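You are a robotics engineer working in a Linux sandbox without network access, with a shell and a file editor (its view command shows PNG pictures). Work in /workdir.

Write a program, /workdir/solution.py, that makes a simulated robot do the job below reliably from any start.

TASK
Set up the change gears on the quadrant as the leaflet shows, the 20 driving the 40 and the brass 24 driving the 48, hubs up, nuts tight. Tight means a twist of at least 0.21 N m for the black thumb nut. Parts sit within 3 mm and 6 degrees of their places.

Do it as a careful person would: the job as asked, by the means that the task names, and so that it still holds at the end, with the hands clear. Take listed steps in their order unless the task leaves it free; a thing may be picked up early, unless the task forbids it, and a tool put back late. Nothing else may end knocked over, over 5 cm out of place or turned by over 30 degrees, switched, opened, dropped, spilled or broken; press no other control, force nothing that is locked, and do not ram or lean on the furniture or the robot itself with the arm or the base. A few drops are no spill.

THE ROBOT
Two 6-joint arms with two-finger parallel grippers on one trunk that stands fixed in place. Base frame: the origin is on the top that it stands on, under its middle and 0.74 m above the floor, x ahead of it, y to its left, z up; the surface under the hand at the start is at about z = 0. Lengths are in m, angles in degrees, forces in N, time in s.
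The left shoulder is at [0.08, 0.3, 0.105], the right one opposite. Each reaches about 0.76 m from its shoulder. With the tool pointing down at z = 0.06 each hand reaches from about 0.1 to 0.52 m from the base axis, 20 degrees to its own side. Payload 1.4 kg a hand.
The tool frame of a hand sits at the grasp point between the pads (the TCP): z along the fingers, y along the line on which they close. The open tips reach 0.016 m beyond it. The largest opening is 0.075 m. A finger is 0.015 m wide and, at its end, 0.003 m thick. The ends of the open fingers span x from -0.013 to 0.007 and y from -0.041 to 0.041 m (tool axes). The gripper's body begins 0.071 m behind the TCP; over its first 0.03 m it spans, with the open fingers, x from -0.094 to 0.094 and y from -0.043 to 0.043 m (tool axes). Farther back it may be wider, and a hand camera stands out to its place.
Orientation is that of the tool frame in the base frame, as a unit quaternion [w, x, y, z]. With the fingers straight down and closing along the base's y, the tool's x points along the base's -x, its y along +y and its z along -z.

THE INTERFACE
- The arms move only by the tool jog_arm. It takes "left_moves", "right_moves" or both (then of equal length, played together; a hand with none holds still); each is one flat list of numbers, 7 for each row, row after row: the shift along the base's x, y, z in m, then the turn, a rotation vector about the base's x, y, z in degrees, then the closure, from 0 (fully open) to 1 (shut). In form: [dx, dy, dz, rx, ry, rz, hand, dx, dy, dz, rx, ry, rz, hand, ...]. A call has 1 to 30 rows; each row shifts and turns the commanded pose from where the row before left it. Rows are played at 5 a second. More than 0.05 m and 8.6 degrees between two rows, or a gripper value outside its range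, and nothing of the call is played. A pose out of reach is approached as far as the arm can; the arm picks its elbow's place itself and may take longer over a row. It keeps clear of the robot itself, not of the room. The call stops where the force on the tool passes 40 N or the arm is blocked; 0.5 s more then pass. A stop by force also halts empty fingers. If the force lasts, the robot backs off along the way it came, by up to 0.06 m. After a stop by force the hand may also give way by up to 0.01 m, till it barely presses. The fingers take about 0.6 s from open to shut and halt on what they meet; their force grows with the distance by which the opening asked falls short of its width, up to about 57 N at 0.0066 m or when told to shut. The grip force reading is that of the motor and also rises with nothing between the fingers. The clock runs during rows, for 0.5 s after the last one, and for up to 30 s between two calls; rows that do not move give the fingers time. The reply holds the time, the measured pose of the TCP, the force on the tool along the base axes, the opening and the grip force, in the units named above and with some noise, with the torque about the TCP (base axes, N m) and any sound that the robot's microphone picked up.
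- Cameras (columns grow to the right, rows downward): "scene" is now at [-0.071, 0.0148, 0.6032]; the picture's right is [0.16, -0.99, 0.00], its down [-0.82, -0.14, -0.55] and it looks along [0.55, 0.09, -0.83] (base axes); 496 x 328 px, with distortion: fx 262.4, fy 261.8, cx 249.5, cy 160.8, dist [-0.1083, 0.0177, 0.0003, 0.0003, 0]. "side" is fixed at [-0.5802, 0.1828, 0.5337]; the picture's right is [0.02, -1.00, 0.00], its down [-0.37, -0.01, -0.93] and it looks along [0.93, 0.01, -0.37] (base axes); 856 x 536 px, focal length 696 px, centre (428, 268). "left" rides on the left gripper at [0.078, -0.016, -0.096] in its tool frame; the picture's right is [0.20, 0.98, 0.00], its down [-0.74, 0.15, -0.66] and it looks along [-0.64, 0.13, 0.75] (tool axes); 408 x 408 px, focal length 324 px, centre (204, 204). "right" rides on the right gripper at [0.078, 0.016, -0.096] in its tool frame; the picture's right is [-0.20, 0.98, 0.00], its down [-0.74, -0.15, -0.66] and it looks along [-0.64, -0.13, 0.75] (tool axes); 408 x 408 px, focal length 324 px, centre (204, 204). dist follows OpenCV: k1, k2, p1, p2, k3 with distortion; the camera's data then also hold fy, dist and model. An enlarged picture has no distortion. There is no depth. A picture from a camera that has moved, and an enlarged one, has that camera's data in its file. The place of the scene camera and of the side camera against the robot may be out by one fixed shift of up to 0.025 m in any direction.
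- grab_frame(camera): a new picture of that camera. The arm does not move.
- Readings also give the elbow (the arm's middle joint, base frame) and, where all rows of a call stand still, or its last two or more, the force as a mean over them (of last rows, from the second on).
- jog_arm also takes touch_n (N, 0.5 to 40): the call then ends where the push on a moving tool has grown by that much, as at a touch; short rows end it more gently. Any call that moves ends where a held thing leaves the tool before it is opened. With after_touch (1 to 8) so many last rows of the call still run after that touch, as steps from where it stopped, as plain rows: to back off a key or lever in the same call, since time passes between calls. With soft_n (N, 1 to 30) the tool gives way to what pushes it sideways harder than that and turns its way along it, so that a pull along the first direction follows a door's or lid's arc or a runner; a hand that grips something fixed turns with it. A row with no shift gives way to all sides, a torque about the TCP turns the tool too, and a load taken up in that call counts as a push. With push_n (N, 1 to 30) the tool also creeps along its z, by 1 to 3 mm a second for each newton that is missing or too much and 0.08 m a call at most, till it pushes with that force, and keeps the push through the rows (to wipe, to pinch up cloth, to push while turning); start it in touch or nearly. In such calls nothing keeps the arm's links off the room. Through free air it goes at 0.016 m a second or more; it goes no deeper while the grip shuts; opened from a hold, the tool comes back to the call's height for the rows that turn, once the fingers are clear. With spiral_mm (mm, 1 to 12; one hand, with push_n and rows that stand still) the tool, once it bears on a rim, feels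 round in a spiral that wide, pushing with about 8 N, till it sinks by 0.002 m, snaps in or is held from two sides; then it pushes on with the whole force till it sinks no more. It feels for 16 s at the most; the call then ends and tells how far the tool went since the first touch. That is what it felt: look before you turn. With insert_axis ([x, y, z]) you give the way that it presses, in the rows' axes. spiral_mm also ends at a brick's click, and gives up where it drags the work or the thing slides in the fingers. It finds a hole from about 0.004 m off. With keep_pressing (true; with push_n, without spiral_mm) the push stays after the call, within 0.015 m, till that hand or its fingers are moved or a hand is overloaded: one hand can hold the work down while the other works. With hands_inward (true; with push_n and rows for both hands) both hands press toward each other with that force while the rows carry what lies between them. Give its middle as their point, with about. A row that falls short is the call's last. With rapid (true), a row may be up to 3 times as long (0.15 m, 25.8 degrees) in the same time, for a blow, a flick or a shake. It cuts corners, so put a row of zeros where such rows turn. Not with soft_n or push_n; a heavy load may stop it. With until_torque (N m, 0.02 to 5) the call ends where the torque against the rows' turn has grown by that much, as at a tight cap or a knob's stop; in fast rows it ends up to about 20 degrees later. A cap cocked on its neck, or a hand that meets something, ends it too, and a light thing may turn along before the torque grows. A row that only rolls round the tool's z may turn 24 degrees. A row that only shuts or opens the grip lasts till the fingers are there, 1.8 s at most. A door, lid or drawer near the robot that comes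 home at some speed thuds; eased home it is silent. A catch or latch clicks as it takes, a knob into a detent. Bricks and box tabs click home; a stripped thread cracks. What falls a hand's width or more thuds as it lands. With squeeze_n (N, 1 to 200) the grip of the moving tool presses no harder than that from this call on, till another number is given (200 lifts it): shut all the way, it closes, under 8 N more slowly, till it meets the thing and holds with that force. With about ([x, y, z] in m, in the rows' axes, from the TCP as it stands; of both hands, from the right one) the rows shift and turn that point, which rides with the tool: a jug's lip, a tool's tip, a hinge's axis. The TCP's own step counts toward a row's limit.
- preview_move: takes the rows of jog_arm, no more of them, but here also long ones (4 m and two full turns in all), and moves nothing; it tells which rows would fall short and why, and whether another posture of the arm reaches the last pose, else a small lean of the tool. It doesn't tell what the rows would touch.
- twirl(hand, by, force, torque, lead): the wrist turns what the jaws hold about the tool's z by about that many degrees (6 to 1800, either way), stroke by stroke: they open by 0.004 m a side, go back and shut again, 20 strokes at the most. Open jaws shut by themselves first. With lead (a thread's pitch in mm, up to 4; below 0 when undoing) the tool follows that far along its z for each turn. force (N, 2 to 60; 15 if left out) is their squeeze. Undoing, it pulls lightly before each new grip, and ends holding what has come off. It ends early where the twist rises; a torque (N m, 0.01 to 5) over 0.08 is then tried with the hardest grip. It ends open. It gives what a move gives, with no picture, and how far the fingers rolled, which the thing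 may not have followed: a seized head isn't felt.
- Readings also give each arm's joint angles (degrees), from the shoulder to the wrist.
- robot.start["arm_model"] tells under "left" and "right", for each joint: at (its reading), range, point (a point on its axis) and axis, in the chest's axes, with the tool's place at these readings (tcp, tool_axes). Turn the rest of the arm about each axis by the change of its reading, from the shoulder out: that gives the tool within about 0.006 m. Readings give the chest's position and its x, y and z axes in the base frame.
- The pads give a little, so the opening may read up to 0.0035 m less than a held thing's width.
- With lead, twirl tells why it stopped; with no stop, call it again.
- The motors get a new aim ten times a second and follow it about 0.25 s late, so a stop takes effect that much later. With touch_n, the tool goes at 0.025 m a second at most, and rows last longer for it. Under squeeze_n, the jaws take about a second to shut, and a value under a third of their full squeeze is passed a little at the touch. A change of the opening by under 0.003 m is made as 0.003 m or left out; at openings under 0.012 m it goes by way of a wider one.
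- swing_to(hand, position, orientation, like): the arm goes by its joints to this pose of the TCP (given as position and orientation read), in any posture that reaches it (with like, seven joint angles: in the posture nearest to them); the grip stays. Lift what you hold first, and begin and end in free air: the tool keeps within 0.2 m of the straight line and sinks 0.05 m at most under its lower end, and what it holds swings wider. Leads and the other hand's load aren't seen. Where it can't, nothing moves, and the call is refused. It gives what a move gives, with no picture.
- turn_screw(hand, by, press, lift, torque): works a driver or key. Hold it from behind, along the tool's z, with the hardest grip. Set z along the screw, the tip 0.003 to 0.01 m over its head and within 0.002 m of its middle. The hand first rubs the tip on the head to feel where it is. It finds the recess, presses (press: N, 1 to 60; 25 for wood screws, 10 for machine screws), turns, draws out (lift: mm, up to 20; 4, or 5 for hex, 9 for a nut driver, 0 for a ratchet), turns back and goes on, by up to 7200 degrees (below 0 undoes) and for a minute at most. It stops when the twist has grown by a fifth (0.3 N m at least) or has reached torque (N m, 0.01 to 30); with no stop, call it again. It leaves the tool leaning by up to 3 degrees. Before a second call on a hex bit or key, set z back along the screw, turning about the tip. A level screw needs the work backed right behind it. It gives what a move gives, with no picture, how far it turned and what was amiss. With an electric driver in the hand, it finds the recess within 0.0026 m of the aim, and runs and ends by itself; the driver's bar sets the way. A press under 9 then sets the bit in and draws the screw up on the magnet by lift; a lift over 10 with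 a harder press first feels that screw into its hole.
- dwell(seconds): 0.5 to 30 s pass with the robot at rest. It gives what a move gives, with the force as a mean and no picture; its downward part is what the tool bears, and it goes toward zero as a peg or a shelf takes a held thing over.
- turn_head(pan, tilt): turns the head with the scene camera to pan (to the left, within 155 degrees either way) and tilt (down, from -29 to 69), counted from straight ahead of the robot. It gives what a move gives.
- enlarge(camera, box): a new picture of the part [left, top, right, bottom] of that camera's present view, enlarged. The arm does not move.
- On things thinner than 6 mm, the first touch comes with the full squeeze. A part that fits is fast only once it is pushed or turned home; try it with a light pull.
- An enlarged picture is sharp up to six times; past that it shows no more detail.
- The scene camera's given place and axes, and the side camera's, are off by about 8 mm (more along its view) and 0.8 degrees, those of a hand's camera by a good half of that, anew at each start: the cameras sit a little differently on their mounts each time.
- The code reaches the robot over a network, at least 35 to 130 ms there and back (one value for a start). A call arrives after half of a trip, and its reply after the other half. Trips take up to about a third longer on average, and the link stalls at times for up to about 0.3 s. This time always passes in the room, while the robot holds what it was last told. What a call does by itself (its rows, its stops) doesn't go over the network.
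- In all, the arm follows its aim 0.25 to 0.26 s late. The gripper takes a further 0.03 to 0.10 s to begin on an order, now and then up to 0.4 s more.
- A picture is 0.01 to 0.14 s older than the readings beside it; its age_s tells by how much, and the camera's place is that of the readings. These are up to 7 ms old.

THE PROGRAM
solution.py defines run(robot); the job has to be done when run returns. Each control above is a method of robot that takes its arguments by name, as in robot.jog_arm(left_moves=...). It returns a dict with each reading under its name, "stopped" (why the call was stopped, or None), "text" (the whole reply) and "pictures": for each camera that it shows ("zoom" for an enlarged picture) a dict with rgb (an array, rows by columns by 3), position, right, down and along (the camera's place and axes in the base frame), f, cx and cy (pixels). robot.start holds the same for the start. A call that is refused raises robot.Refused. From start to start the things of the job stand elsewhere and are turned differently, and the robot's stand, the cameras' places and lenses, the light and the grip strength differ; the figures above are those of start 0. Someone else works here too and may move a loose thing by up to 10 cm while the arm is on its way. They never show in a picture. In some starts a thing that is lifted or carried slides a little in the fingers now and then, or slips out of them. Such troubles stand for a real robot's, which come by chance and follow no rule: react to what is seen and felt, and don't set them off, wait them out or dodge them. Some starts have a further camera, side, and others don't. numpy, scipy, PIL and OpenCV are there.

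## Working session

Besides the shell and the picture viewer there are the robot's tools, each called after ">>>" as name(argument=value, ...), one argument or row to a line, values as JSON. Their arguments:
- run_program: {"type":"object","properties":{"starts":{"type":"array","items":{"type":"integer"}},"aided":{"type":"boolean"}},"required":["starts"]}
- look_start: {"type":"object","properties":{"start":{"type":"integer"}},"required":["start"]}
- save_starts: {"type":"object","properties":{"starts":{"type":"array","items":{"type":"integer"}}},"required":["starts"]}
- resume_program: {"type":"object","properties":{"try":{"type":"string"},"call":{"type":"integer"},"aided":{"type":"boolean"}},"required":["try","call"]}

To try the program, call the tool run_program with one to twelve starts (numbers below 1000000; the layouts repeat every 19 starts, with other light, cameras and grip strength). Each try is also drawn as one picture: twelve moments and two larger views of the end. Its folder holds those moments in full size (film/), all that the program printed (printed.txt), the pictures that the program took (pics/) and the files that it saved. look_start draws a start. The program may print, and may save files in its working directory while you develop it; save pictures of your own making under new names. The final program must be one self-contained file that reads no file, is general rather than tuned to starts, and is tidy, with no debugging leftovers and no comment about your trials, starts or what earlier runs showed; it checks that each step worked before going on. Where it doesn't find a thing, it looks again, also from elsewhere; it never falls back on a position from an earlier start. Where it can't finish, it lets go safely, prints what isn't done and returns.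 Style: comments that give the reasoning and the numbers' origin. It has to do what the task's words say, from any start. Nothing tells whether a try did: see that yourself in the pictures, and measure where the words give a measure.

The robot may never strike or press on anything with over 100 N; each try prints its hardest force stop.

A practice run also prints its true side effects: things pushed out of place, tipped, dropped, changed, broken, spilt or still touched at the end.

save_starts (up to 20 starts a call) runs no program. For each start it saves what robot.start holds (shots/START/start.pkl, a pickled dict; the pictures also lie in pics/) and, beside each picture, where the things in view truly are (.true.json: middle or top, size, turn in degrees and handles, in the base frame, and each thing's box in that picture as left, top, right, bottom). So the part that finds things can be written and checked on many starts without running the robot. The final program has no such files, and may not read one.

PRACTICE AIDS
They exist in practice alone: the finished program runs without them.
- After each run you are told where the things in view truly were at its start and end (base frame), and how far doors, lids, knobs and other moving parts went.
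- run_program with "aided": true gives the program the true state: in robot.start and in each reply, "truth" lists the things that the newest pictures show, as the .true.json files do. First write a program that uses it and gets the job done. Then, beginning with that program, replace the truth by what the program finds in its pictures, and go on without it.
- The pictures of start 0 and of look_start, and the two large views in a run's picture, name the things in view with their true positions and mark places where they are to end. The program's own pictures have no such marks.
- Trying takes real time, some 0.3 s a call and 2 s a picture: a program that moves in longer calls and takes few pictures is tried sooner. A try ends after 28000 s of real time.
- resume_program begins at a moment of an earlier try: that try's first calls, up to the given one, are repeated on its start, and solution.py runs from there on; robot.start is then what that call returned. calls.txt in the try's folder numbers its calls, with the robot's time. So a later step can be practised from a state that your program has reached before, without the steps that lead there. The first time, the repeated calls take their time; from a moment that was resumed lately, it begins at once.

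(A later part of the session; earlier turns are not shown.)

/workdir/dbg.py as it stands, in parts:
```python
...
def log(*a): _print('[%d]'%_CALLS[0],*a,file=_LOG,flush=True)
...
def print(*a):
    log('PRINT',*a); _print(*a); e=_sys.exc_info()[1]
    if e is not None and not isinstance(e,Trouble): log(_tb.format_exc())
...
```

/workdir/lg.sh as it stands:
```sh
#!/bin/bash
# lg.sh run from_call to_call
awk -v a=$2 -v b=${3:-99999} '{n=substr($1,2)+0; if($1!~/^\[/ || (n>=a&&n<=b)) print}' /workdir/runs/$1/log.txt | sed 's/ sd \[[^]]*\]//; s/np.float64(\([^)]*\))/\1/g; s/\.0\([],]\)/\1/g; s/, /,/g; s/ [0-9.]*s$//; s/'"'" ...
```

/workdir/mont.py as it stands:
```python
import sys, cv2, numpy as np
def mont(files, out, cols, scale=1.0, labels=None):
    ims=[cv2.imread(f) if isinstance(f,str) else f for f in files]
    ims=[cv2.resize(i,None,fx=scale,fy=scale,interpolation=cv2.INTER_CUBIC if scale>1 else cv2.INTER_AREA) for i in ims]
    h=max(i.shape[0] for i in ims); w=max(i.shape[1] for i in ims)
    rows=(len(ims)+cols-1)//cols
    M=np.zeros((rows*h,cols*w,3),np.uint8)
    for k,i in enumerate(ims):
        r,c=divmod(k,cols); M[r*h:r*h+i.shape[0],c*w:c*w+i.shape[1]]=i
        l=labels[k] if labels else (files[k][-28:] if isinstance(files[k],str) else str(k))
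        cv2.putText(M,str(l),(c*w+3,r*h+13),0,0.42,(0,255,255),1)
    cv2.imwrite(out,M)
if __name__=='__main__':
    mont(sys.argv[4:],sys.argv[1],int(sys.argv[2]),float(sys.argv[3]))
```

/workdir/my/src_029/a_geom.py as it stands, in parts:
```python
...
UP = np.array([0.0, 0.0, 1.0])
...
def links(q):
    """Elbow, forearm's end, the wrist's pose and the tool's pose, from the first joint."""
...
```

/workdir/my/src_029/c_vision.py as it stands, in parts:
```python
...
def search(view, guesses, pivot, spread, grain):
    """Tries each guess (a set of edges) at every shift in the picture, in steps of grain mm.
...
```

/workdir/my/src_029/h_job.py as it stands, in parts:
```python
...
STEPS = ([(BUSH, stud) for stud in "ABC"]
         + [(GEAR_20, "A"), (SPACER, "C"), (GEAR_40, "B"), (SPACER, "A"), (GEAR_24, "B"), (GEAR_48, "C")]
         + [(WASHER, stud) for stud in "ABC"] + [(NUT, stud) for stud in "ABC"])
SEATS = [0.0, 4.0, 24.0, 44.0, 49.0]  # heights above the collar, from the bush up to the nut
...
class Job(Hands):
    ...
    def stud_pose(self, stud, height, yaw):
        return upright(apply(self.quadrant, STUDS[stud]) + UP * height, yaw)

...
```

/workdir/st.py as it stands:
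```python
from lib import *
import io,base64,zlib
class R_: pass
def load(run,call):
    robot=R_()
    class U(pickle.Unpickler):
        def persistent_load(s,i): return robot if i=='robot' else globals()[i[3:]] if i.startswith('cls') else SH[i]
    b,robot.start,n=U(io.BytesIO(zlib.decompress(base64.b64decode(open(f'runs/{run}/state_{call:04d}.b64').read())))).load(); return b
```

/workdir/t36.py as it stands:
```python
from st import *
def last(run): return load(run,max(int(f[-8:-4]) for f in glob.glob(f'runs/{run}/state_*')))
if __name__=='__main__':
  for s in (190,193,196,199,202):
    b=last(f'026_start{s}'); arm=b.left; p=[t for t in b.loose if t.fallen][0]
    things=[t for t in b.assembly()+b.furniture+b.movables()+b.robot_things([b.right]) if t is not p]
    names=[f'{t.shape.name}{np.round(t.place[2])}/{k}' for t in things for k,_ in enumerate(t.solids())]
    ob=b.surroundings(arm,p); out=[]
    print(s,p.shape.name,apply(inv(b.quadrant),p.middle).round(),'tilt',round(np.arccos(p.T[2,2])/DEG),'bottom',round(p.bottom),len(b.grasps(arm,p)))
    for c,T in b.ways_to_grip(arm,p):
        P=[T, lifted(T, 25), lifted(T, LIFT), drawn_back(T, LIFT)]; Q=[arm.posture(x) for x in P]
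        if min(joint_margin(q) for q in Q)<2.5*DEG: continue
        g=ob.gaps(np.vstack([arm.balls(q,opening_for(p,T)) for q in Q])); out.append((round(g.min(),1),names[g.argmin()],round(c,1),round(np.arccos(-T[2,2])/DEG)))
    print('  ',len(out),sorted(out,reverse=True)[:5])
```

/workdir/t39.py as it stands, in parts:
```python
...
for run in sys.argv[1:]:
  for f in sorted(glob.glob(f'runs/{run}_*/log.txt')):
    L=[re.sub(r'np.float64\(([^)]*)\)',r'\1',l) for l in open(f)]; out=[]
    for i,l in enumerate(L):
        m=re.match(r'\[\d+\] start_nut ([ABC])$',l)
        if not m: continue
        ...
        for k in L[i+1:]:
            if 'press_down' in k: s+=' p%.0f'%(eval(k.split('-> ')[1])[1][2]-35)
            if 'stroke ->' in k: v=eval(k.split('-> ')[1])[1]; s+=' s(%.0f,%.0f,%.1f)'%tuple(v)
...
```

```bash
cd /workdir; cat > t40.py <<'E'
from t36 import *
import re,sys
for run in sys.argv[1:]:
  for f in sorted(glob.glob(f'runs/{run}_*/log.txt')):
    b=last(f.split('/')[1]); L=[re.sub(r'np.float64\(([^)]*)\)',r'\1',l) for l in open(f)]
    for i,l in enumerate(L):
        m=re.match(r'\[\d+\] start_nut ([ABC])$',l)
        if not m: continue
        s=m[1]+':'; o=b.stud_pose(m[1],0,0)[:3,3]; P=[]
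        for k in L[i+1:]:
            if 'take_aim ->' in k: q=eval(k.split('-> ')[1]); s+=' q5,6 %d %d'%tuple(q[2][4:])
            if ' plate share' in k: s+=' sh'+k.split('share ')[1][:4]
            if ' nut share' in k: s+=' n'+k.split('share ')[1][:4]
            if 'press_down' in k: P.append(np.array(eval(k.split('-> ')[1])[1])-o); s+=' (%.1f,%.1f,%.1f)'%tuple(P[-1])
            if 'start_nut' in k or 'stroke' in k: break
        if len(P)>1 or run=='029': print(f[14:17],s)
E
python3 t40.py 027 029
```

```text
210 A: n0.47 sh0.45 q5,6 -7 -91 (0.0,-0.3,62.6) (0.7,-0.3,62.2) (1.1,-0.3,61.9)
211 C: n0.56 sh0.46 q5,6 -8 -91 (0.2,-0.6,62.6) (-0.1,-0.5,62.3) (0.6,-2.2,58.0)
212 B: n0.56 sh0.44 q5,6 -7 -87 (0.3,0.8,61.3) (-0.2,0.3,60.7) (0.2,0.2,59.4)
212 C: n0.64 sh0.48 q5,6 -6 -87 (-0.0,1.0,61.1) (-0.8,-2.2,56.8)
216 B: n0.59 sh0.37 q5,6 -9 -90 (0.3,0.6,61.4) (0.6,0.1,61.3) (-0.5,-1.4,57.3)
217 A: n0.49 sh0.48 q5,6 -10 -82 (0.4,0.4,61.5) (1.1,-0.5,61.2) (0.8,-0.7,61.0)
225 C: n0.70 sh0.49 q5,6 -7 -87 (1.2,-0.3,61.9) (-0.3,-2.6,58.0)
227 C: n0.54 sh0.42 q5,6 -5 -88 (-0.8,-0.2,62.8) (-0.5,-0.3,61.8) (0.6,-1.5,57.8)
211 A: n0.62 sh0.48 q5,6 -9 -91 (-0.7,0.5,62.2) (-0.1,-0.2,61.7) (1.1,-2.1,57.5)
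211 B: n0.60 sh0.44 q5,6 -9 -91 (0.9,-0.3,62.0) (1.3,-0.1,61.5) (0.2,-1.9,56.3)
211 C: n0.66 sh0.48 q5,6 -9 -91 (1.1,0.8,62.3) (1.4,0.9,60.1) (1.2,-0.6,58.3)
214 A: n0.58 sh0.43 q5,6 -7 -90 (0.0,-1.2,57.5)
214 B: n0.59 sh0.41 q5,6 -15 -93 (-0.0,-0.8,57.5)
214 C: n0.64 sh0.44 q5,6 -7 -90 (0.5,-0.1,57.2)
220 A: n0.56 sh0.43 q5,6 -6 -65 (-0.9,-0.0,60.6) (-0.6,-1.7,57.7)
220 B: n0.54 sh0.43 q5,6 -7 -85 (0.5,-0.3,63.5) (1.1,1.2,62.7) (0.9,1.9,59.1)
220 C: n0.64 sh0.44 q5,6 -7 -86 (0.2,0.1,62.2) (1.1,1.0,59.3)
228 A: n0.60 sh0.47 q5,6 -7 -69 (-0.1,0.4,63.5) (2.0,1.6,60.0) (1.8,0.7,60.2)
228 B: n0.50 sh0.45 q5,6 -6 -90 (-0.0,-1.4,58.5)
228 C: n0.60 sh0.46 q5,6 -7 -90 (-1.3,-2.6,58.4)
232 A: n0.60 sh0.43 q5,6 -17 -84 (0.1,0.2,60.8) (0.9,-0.6,60.1) (1.1,-0.1,59.9)
232 A: n0.55 sh0.44 q5,6 -9 -87 (-0.6,-0.5,57.6)
232 B: n0.58 sh0.42 q5,6 -9 -87 (0.5,0.2,61.1) (0.0,-2.4,57.4)
232 C: n0.59 sh0.48 q5,6 -16 -92 (-0.1,-1.9,57.2)
234 A: n0.47 sh0.46 q5,6 -6 -86 (-0.9,1.1,61.0) (-0.7,0.3,60.3) (0.0,-0.4,59.9)
234 B: n0.59 sh0.46 q5,6 -6 -86 (0.1,-1.1,58.3)
234 C: n0.61 sh0.46 q5,6 -6 -87 (-0.1,-0.9,57.5)
237 A: n0.69 sh0.49 q5,6 -12 -88 (0.9,-1.4,58.0)
237 B: n0.54 sh0.45 q5,6 -7 -84 (-1.0,0.3,62.1) (-0.6,0.3,62.0) (0.5,-1.3,57.6)
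237 C: n0.65 sh0.51 q5,6 -7 -83 (-0.3,-1.9,58.5)
240 A: n0.70 sh0.45 q5,6 -15 -76 (0.5,0.6,61.9) (0.6,0.8,61.6) (1.4,1.1,59.4)
240 A: n0.69 sh0.45 q5,6 -15 -69 (0.3,0.3,61.5) (0.6,-0.4,61.1) (1.3,0.3,60.7)
240 A: n0.68 sh0.50 q5,6 -15 -69 (0.6,0.7,63.1) (0.7,0.6,62.6) (2.4,3.2,59.2)
240 B: n0.68 sh0.44 q5,6 -7 -86 (0.7,0.7,61.7) (1.3,1.2,58.7)
240 C: n0.64 sh0.45 q5,6 -7 -86 (0.8,0.3,63.1) (1.4,0.4,61.7) (1.6,1.1,60.8)
243 A: n0.40 sh0.46 q5,6 -10 -83 (0.3,-2.0,57.4)
243 B: n0.53 sh0.45 q5,6 -11 -83 (0.2,-0.5,58.5)
243 C: n0.65 sh0.45 q5,6 -9 -81 (0.5,-1.1,58.8)
245 A: n0.68 sh0.46 q5,6 -14 -62 (-2.5,0.6,62.5) (0.1,0.0,60.8) (0.4,1.8,60.3)
245 A: n0.69 sh0.49 q5,6 -13 -62 (1.6,-0.6,62.2) (-1.0,-1.0,58.0)
245 A: n0.70 sh0.51 q5,6 -14 -62 (0.2,0.4,61.3) (-0.0,-0.2,61.1) (1.0,0.6,59.9)
245 A: n0.69 sh0.50 q5,6 -14 -62 (-1.0,-0.5,58.0)
245 A: n0.70 sh0.50 q5,6 -13 -62 (-0.9,-0.7,57.9)
245 A: n0.68 sh0.51 q5,6 -13 -55 (-0.5,0.4,58.0)
245 B: n0.70 sh0.42 q5,6 -6 -59 (-0.7,-0.6,59.6)
245 C: n0.68 sh0.42 q5,6 -7 -79 (-0.2,-0.7,58.7)
248 A: n0.63 sh0.37 q5,6 -8 -87 (-0.7,-1.8,58.3)
248 B: n0.69 sh0.42 q5,6 -7 -87 (-0.0,0.9,61.8) (0.4,0.9,59.9) (1.0,0.9,58.7)
248 C: n0.76 sh0.40 q5,6 -14 -91 (-0.1,1.0,61.9) (1.1,1.4,59.7) (2.5,2.3,57.5)
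248 C: n0.71 sh0.44 q5,6 -7 -87 (-1.2,-1.5,59.3)
250 A: n0.53 sh0.44 q5,6 -7 -88 (-0.7,-0.5,55.9)
250 B: n0.52 sh0.43 q5,6 -7 -89 (-1.6,0.2,61.3) (-1.6,0.5,60.7) (-1.3,0.1,59.1)
250 C: n0.64 sh0.45 q5,6 -7 -90 (-0.5,-1.0,57.7)
```

```bash
cd /workdir; cat > t41.py <<'E'
from t36 import *
import re,sys,collections
R=collections.defaultdict(list)
for run in sys.argv[1:]:
  for f in sorted(glob.glob(f'runs/{run}_*/log.txt')):
    b=last(f.split('/')[1]); L=[re.sub(r'np.float64\(([^)]*)\)',r'\1',l) for l in open(f)]
    for i,l in enumerate(L):
        m=re.match(r'\[\d+\] start_nut ([ABC])$',l); m2=re.match(r"\[\d+\] mount \('(.*)', '([ABC])'\)$",l)
        if not (m or m2): continue
        name,stud=('nut',m[1]) if m else (m2[1],m2[2]); o=b.stud_pose(stud,0,0)[:3,3]; P=[]; w=0
        for k in L[i+1:]:
            if 'take_aim ->' in k: T=links(np.radians(eval(k.split('-> ')[1])[2]))[3]; y=T[:3,1]*(1,1,0); y/=np.linalg.norm(y); F=np.array([np.cross(y,UP),y,UP])
            if 'press_down' in k: P.append(F@(np.array(eval(k.split('-> ')[1])[1])-o))
            w+='wiggle' in k
            if 'start_nut' in k or 'stroke' in k or 'mount ' in k: break
        if P and 'TROUBLE' not in k and (name!='nut' or P[-1][2]<58.6):
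            lv=[s for s in STEPS if s[1]==stud]; seat=57 if m else SEATS[[s[0].name for s in lv].index(name)]
            R[name].append([*P[-1]-(0,0,seat),w,*P[0][:2]])
for n,v in R.items(): v=np.array(v); print(n,len(v),'fwd,side,z,wiggles,first fwd,side mean',v.mean(0).round(1),'sd',v.std(0).round(1),'none',(v[:,3]==0).mean().round(2))
E
python3 t41.py 027 029
```

```text
bush 71 fwd,side,z,wiggles,first fwd,side mean [ 0.3 -0.  -0.7  0.1  0.3 -0. ] sd [0.9 0.7 0.6 0.3 0.9 0.7] none 0.93
20-tooth gear 23 fwd,side,z,wiggles,first fwd,side mean [-0.5 -0.1  0.5  0.3 -0.2  0. ] sd [0.8 0.7 0.5 0.6 0.6 0.6] none 0.78
spacer 46 fwd,side,z,wiggles,first fwd,side mean [-4.9 -6.  -1.3  0.  -4.9 -6. ] sd [31.8 38.4  7.6  0.  31.8 38.4] none 1.0
40-tooth gear 22 fwd,side,z,wiggles,first fwd,side mean [-0.5 -0.3  0.3  0.  -0.3 -0.2] sd [0.6 0.7 0.4 0.2 0.6 0.6] none 0.95
24-tooth gear 22 fwd,side,z,wiggles,first fwd,side mean [-0.5  0.1  0.2  0.4 -0.4  0. ] sd [0.6 0.6 0.6 1.3 0.5 0.5] none 0.91
48-tooth gear 22 fwd,side,z,wiggles,first fwd,side mean [-0.3 -0.3  0.2  0.2 -0.2 -0.2] sd [0.5 0.7 0.7 0.5 0.5 0.6] none 0.86
washer 66 fwd,side,z,wiggles,first fwd,side mean [ 0.2 -0.1  2.4  0.1  0.2 -0.1] sd [0.4 0.6 1.2 0.3 0.4 0.6] none 0.95
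nut 51 fwd,side,z,wiggles,first fwd,side mean [-1.1 -0.4  0.6  0.4 -0.7 -0.2] sd [0.9 0.5 0.6 0.7 0.8 0.6] none 0.75
```

```bash
cd /workdir; cat > t42.py <<'E'
import re,sys,collections,glob,numpy as np
R=collections.defaultdict(list)
for run in sys.argv[1:]:
  for f in sorted(glob.glob(f'runs/{run}_*/log.txt')):
    L=open(f).readlines()
    for i,l in enumerate(L):
        if 'take ->' in l and (m:=re.search(r' v(\d+) (\S+) share ([0-9.]+) (\[.*?\]) sd (\[.*?\]) rng (\S+)',L[i-1])):
            R[m[2]].append([*eval(m[4]),float(m[6]),*eval(m[5])[:3]])
        if 'take_aim ->' in l and (m:=re.search(r' v(\d+) (\S+) share ([0-9.]+) (\[.*?\]) sd (\[.*?\]) rng (\S+)',L[i-2])):
            R[m[2]+' aim'].append([*eval(m[4]),float(m[6]),*eval(m[5])[:3]])
            if m[2]=='nut' and '029' in f and f[14:17] in('240','245','214','232'): print(f[5:17],m[1],end=' ')
np.set_printoptions(linewidth=200,suppress=True); print()
for n,v in sorted(R.items()): v=np.array(v); print('%14s'%n,len(v),np.median(v,0).round(1),v.std(0).round(1)[:7])
E
python3 t42.py 027 029
```

```text
029_start214 128 029_start214 136 029_start214 144 029_start232 136 029_start232 236 029_start232 244 029_start232 253 029_start240 148 029_start240 154 029_start240 270 029_start240 278 029_start240 287 029_start245 164 029_start245 254 029_start245 259 029_start245 264 029_start245 269 029_start245 274 029_start245 285 029_start245 293 
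      20-tooth 29 [ 0.1  0.   0.2 -0.1 -0.2 -0.1  0.   0.5  0.1  0.8] [0.9 0.3 0.5 0.3 2.2 0.8 0.6]
  20-tooth aim 23 [ 0.1  0.  -0.1  0.   0.   0.  -0.1  0.5  0.1  0.8] [0.3 0.1 0.2 0.2 0.5 0.4 0.4]
      24-tooth 23 [ 0.3  0.   0.1 -0.1  0.   0.   0.   0.4  0.1  0.7] [0.7 0.1 0.6 0.3 0.5 0.6 0.4]
  24-tooth aim 22 [0.  0.  0.  0.  0.  0.  0.  0.4 0.1 0.7] [0.3 0.  0.3 0.2 0.4 0.4 0.3]
      40-tooth 29 [ 0.1  0.1 -0.1 -0.2 -0.1  0.   0.   0.3  0.1  0.5] [0.6 0.1 0.3 0.2 0.8 0.2 0.2]
  40-tooth aim 23 [0.  0.  0.  0.  0.  0.  0.  0.3 0.1 0.5] [0.1 0.  0.1 0.1 0.1 0.1 0.1]
      48-tooth 22 [-0.1 -0.   0.   0.4 -0.8  0.   0.   0.3  0.1  0.5] [0.7 0.1 0.3 0.3 0.7 0.2 0.1]
  48-tooth aim 21 [0.  0.  0.  0.  0.  0.  0.  0.3 0.1 0.5] [0.2 0.  0.5 0.1 0.1 0.4 0.1]
          bush 89 [-0.1  0.2  0.1 -0.1 -0.1  0.1  0.1  0.4  0.1  0.6] [0.8 0.2 0.5 0.2 1.3 0.1 0.3]
      bush aim 71 [0.  0.  0.1 0.  0.  0.  0.1 0.4 0.1 0.6] [0.2 0.1 0.2 0.1 0.2 0.1 0.1]
           nut 104 [ 0.4 -0.2  0.2  0.  -0.2  0.  -0.5  0.5  0.1  0.8] [0.6 0.2 0.6 0.3 1.5 0.2 0.7]
       nut aim 75 [ 0.1  0.  -0.1  0.   0.   0.  -0.3  0.5  0.1  0.8] [0.4 0.1 0.5 0.1 0.3 0.1 0.7]
        spacer 53 [ 0.1  0.  -0.2  0.3  0.1 -0.2 -0.3  0.5  0.1  0.8] [0.5 0.1 0.6 0.3 0.7 0.2 0.6]
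    spacer aim 42 [ 0.1  0.  -0.1  0.   0.   0.  -0.1  0.5  0.1  0.8] [0.2 0.  0.3 0.1 0.3 0.  0.4]
        washer 66 [ 0.   0.1 -0.5  0.4 -0.5 -0.2 -0.8  0.6  0.1  0.8] [0.5 0.1 0.3 0.6 0.4 0.3 0.4]
    washer aim 66 [ 0.1  0.  -0.2  0.1  0.   0.  -0.5  0.6  0.1  0.8] [0.1 0.  0.1 0.2 0.2 0.1 0.3]
```

```bash
cd /workdir; python3 - <<'E'
import glob
from mont import mont
fs=[];ls=[]
for r,n in (('240',148),('240',270),('245',164),('245',259),('214',128),('232',136)):
    fs.append(glob.glob(f'runs/029_start{r}/v{n:03d}_*')[0]); ls.append(f'{r} {n}')
mont(fs,'my/m.png',3,0.65,ls)
E
for x in 240:148 240:270 245:164 245:259 214:128 232:136; do grep -B7 -A2 " v${x#*:} " runs/029_start${x%:*}/log.txt | grep -E ' v[0-9]+ |take' | sed 's/np.float64//g' | cut -c1-135 | tail -5; echo; done
```

```text
[865]   v147 nut share 0.69 [0.7, -0.1, 0.2, -0.2, 0.2, 0.2] sd [0.5, 0.1, 0.8, 0.2, 0.1, 0.6] rng -0.4 0.1s
[865] take -> ('opening', 27.3, 'held', [1.2, -0.1, 19.3], 'tilt', (16.0))
[870]   v148 nut share 0.70 [0.1, -0.0, -0.1, 0.0, 0.1, -0.0] sd [0.5, 0.1, 0.8, 0.2, 0.1, 0.6] rng -0.3 0.1s
[871]   v149 plate share 0.45 [0.1, -0.7, 2.4, -1.2, 0.5, 0.2] sd [0.1, 0.3, 0.4, 0.1, 0.1, 0.0] rng -0.1 0.9s
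[871] take_aim -> ([-0.4, -0.2, -2.4, 1.2, -0.5, -0.2], 'q', [-11.0, 33.0, 61.0, 86.0, -15.0, -76.0])

[1157]   v269 nut share 0.69 [1.2, -0.2, 1.1, -0.1, 0.1, 0.1] sd [0.5, 0.1, 0.8, 0.2, 0.1, 0.6] rng 0.4 0.1s
[1157] take -> ('opening', 27.3, 'held', [2.3, -0.2, 20.9], 'tilt', (16.2))
[1162]   v270 nut share 0.68 [-0.0, 0.0, 0.1, -0.0, 0.0, 0.0] sd [0.5, 0.1, 0.8, 0.2, 0.1, 0.6] rng 0.2 0.1s
[1163]   v271 plate share 0.50 [0.2, -0.3, 1.7, -1.0, 0.4, -0.3] sd [0.1, 0.3, 0.4, 0.1, 0.1, 0.0] rng -0.0 0.7s
[1163] take_aim -> ([-0.6, -0.5, -1.7, 1.0, -0.4, 0.3], 'q', [-11.0, 32.0, 63.0, 84.0, -15.0, -69.0])

[976]   v163 nut share 0.69 [0.3, -0.2, -0.2, 0.0, -0.2, -0.0] sd [0.5, 0.1, 0.8, 0.2, 0.1, 0.6] rng -0.6 0.1s
[976] take -> ('opening', 27.3, 'held', [1.7, -0.2, 20.0], 'tilt', (15.7))
[981]   v164 nut share 0.68 [0.1, -0.0, -0.2, 0.1, -0.0, -0.0] sd [0.5, 0.1, 0.8, 0.2, 0.1, 0.6] rng -0.3 0.1s
[982]   v165 plate share 0.46 [1.1, -0.2, 3.6, -0.9, 0.4, 0.4] sd [0.2, 0.2, 0.4, 0.1, 0.1, 0.1] rng -0.1 0.7s
[982] take_aim -> ([-1.4, -0.4, -3.6, 0.9, -0.4, -0.4], 'q', [-11.0, 34.0, 60.0, 85.0, -14.0, -62.0])

[1222]   v258 nut share 0.73 [0.3, -0.2, 0.3, -0.0, -0.0, 0.0] sd [0.5, 0.1, 0.8, 0.2, 0.1, 0.6] rng -0.0 0.1s
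[1222] take -> ('opening', 27.1, 'held', [1.2, -0.2, 20.0], 'tilt', (15.9))
[1227]   v259 nut share 0.70 [-0.0, -0.0, 0.0, -0.0, -0.0, 0.0] sd [0.5, 0.1, 0.8, 0.2, 0.1, 0.6] rng 0.1 0.1s
[1228]   v260 plate share 0.51 [1.0, 0.7, 3.5, -0.3, 0.7, 0.4] sd [0.2, 0.2, 0.4, 0.1, 0.1, 0.1] rng -0.0 0.6s
[1228] take_aim -> ([-1.5, -0.9, -3.5, 0.3, -0.7, -0.4], 'q', [-10.0, 33.0, 60.0, 84.0, -14.0, -62.0])

[836]   v127 nut share 0.62 [0.4, -0.4, 0.3, 0.4, -0.4, -0.2] sd [0.6, 0.1, 0.8, 0.2, 0.2, 0.7] rng -0.4 0.1s
[836] take -> ('opening', 27.3, 'held', [-0.9, -0.4, 20.1], 'tilt', (7.7))
[841]   v128 nut share 0.58 [0.0, -0.0, -0.1, 0.1, -0.2, -0.1] sd [0.6, 0.1, 0.8, 0.2, 0.2, 0.7] rng -0.2 0.1s
[842]   v129 plate share 0.43 [-0.5, 2.3, 1.4, 0.4, 0.0, -0.2] sd [0.1, 0.3, 0.5, 0.1, 0.1, 0.1] rng -0.0 0.9s
[842] take_aim -> ([0.5, -2.0, -1.4, -0.4, -0.0, 0.2], 'q', [-8.0, 27.0, 69.0, 81.0, -7.0, -90.0])

[878]   v135 nut share 0.58 [0.1, -0.3, 0.2, -0.0, -0.3, 0.0] sd [0.5, 0.1, 0.8, 0.2, 0.1, 0.6] rng -0.4 0.1s
[878] take -> ('opening', 27.2, 'held', [2.1, -0.3, 20.6], 'tilt', (15.7))
[882]   v136 nut share 0.60 [0.0, -0.0, -0.1, 0.0, 0.0, -0.0] sd [0.5, 0.1, 0.8, 0.2, 0.1, 0.6] rng -0.2 0.1s
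[883]   v137 plate share 0.43 [-0.5, 2.7, 1.6, -0.3, -0.0, -0.0] sd [0.1, 0.3, 0.4, 0.1, 0.1, 0.1] rng 0.0 0.8s
[883] take_aim -> ([0.5, -2.9, -1.6, 0.3, 0.0, 0.0], 'q', [-12.0, 29.0, 66.0, 83.0, -17.0, -84.0])
```

View /workdir/my/m.png

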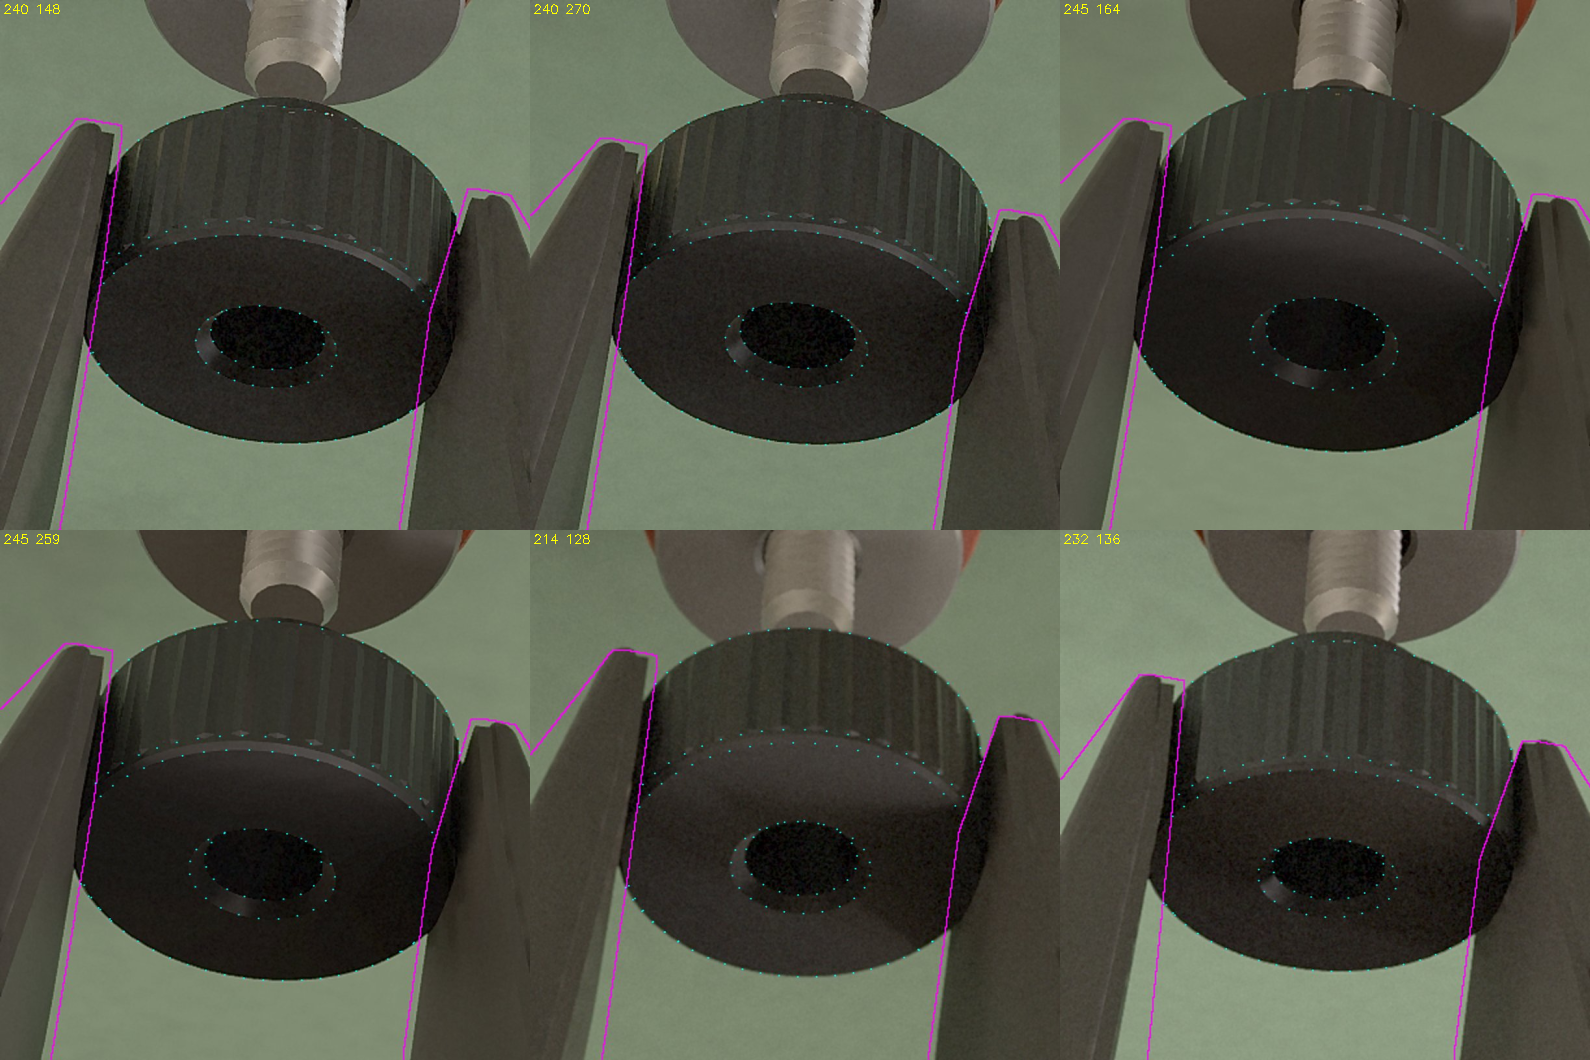

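```bash
cd /workdir; n=$(grep -m1 'nut is not on' runs/029_start220/log.txt | sed 's/^\[\([0-9]*\)\].*/\1/'); W=150 ./lg.sh 029_start220 $n | grep -v ' v[0-9]' | grep -v -E 'take_stock|free_hand|False,nut' | head -24; echo '#### 237'; grep -B12 -A6 'no clear way' runs/029_start237/log.txt | grep -v ' v[0-9]' | sed 's/np.float64//g' | cut -c1-230 | uniq | head -24; echo '#### 248'; grep -B28 'did not sit' runs/029_start248/log.txt | sed 's/np.float64//g;s/ sd \[[^]]*\]//' | cut -c1-120 | head -30; grep -h -c 'PREVIEW.*short' runs/029*/log.txt | xargs; grep -h SHORT runs/029*/log.txt | cut -c1-250 | head
```

```text
[1367] inspect -> (C,None,[152,151.9,151,45.1,0])
[1367] PRINT Trouble: the nut is not on stud C
[1393] survey -> ((12,57),[])
[1488] measure_fallen -> (True,nut,[413,158,79],tilt,179,bottom,70,True,true,[])
[1488] ===== nut C t 2845.2
[1488] plan -> (nut,[412.6,158.3,88.2],0,False,left,direct,False,q,[-37,11,108,50,-48,-71],pitch,50,lean,-130)
[1496] examine TROUBLE the nut is not where it was
[1496] PRINT Trouble: the nut is not where it was
[1522] survey -> ((12,57),[])
[1567] PREVIEW 151 56 every row is in reach
[1615] measure_fallen -> (True,nut,[413,158,79],tilt,179,bottom,70,True,true,[])
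[1615] ===== nut C t 3261.6
[1615] plan -> (nut,[412.6,158,88.2],0,False,left,direct,False,q,[-38,14,104,56,-49,-78],pitch,50,lean,-129)
[1622] examine TROUBLE the nut is not where it was
[1622] PRINT Trouble: the nut is not where it was
[1648] survey -> ((12,57),[])
[1743] measure_fallen -> (True,nut,[413,159,79],tilt,179,bottom,70,True,true,[])
[1743] ===== nut C t 3687.9
[1743] plan -> (nut,[412.8,158.8,88.2],0,False,right,direct,False,q,[51,36,78,19,-11,-8],pitch,50,lean,-130)
[1754] examine TROUBLE the nut is not where it was
[1754] PRINT Trouble: the nut is not where it was
[1779] survey -> ((12,57),[])
[1859] Traceback (most recent call last):
  File "solution.py",line 2440,in run
#### 237
[303] inspect -> ('A', 0.7, [(174.4), (176.1)])
[303] ===== spacer C t 513.0
[308]   key 153.1 best 153 0.66 rival 0.30 az -7
[308] inspect -> ('C', -0.1, [(153.1)])
[308] plan -> ('spacer', [118.7, -83.8, 0.0], 0, False, 'left', 'direct', True, 'q', [-80.0, 27.0, 94.0, 51.0, 1.0, 2.0], 'pitch', 8, 'lean', 8)
[314]   key -118.5 best -119 0.35 rival 0.16 az 133
[314] examine -> ('trim', [0.3, 3.4, -7.5])
[314] plan -> ('spacer', [118.7, -83.8, 0.0], -119, True, 'left', 'direct', True, 'q', [-77.0, 26.0, 93.0, 58.0, -7.0, -76.0], 'pitch', 8, 'lean', 8)
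[316] PRINT Trouble: the left arm has no clear way
[316] free_hand ('left', [117.7, -72.1, 75.2], None, 45.8)
[317] free_hand -> left
[317] ===== spacer C t 540.5
#### 248
[167]   v30 bush share 0.56 [0.2, -0.1, -0.0, 0.3, -0.3, 0.0] rng 0.7 0.1s
[167]   key -137.0 best -137 0.68 rival 0.40 az 3
[167] inspect -> ('B', -0.0, [(-137.0)])
[167] ===== bush C t 314.2
[167] plan -> ('bush', [593.2, 180.3, 0.0], 0, False, 'left', 'direct', True, 'q', [-11.0, 51.0, 53.0, 50.0, 2.0, 1.0], 
[173]   v31 bush share 0.59 [-1.9, -0.1, 1.6, 0.2, -0.2, 0.0] rng -0.3 0.2s
[173]   key -153.0 best -153 0.62 rival 0.32 az 30
[173] examine -> ('trim', [1.3, -2.6, -2.0])
[173] plan -> ('bush', [593.2, 180.3, 0.0], -153, True, 'left', 'direct', True, 'q', [-12.0, 51.0, 53.0, 51.0, -7.0, -18
[179]   v32 bush share 0.59 [-1.5, -0.0, 0.4, 0.4, -0.0, 0.0] rng -0.1 0.3s
[179]   key -151.5 best -151 0.64 rival 0.32 az 15
[179] examine -> ('trim', [2.4, -0.9, -2.4])
[179] plan -> ('bush', [593.2, 180.3, 0.0], -151, True, 'left', 'direct', True, 'q', [-12.0, 51.0, 53.0, 51.0, -7.0, -19
[190]   v33 bush share 0.46 [-0.4, 0.2, -0.4, -0.1, 0.2, 0.1] rng -0.0 0.1s
[190] take -> ('opening', 17.5, 'held', [9.9, 0.2, 31.7], 'tilt', (25.2))
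[190] mount ('bush', 'C')
[194]   v34 bush share 0.55 [0.1, 0.0, -0.0, 0.0, 0.1, -0.1] rng -0.0 0.1s
[195]   v35 plate share 0.59 [0.8, -0.9, 1.6, -0.2, -0.0, -0.4] rng -0.0 0.5s
[195] take_aim -> ([-0.8, 0.8, -1.6, 0.2, 0.0, 0.4], 'q', [-44.0, -2.0, 104.0, 53.0, 5.0, 7.0])
[209] press_down -> ('depth 50.3 left 0.5', [291.8, 49.7, 34.6], [-0.8, -0.3, -1.7])
[211] mount -> done
[215]   v36 plate share 0.60 [0.7, 1.3, -0.5, -0.0, 0.0, 0.5] rng 0.0 0.6s
[216]   v37 bush share 0.41 [0.2, -1.2, 2.7, -0.4, -0.1, 0.0] rng 3.1 0.2s
[216]   v38 bush share 0.31 [0.1, -1.1, 0.3, 0.2, 0.3, 0.0] rng 2.1 0.1s
[216]   key 147.8 best 148 0.57 rival 0.31 az 10
[216] inspect -> ('C', 2.7, [(147.8)])
[226]   v39 bush share 0.48 [0.5, 0.0, 1.7, -0.1, -0.2, 0.0] rng 0.7 0.2s
[226] take -> ('opening', 17.3, 'held', [1.9, 0.0, 33.7], 'tilt', (7.7))
[226] PRINT Trouble: the bush did not sit right on stud C
3 5 3 0 1 0 0 0 0 1 1 1
[945] SHORT ['left hand out of reach, approached as far as the arm can: row 5 (row 5: joint 4 at its end (1 is at the shoulder); short by 0.003 m and 1.0 degrees)']
[1197] SHORT ['left hand out of reach, approached as far as the arm can: row 1 (row 1: joint 4 at its end (1 is at the shoulder); short by 0.004 m and 0.0 degrees)']
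[571] SHORT ['left hand out of reach, approached as far as the arm can: row 16 (row 16: joint 4 at its end (1 is at the shoulder); short by 0.004 m and 1.0 degrees)']
[670] SHORT ['left hand out of reach, approached as far as the arm can: row 2 (row 2: joint 4 at its end (1 is at the shoulder); short by 0.004 m and 1.0 degrees)']
[792] SHORT ['left hand out of reach, approached as far as the arm can: row 4 (row 4: joint 4 at its end (1 is at the shoulder); short by 0.004 m and 1.0 degrees)']
```

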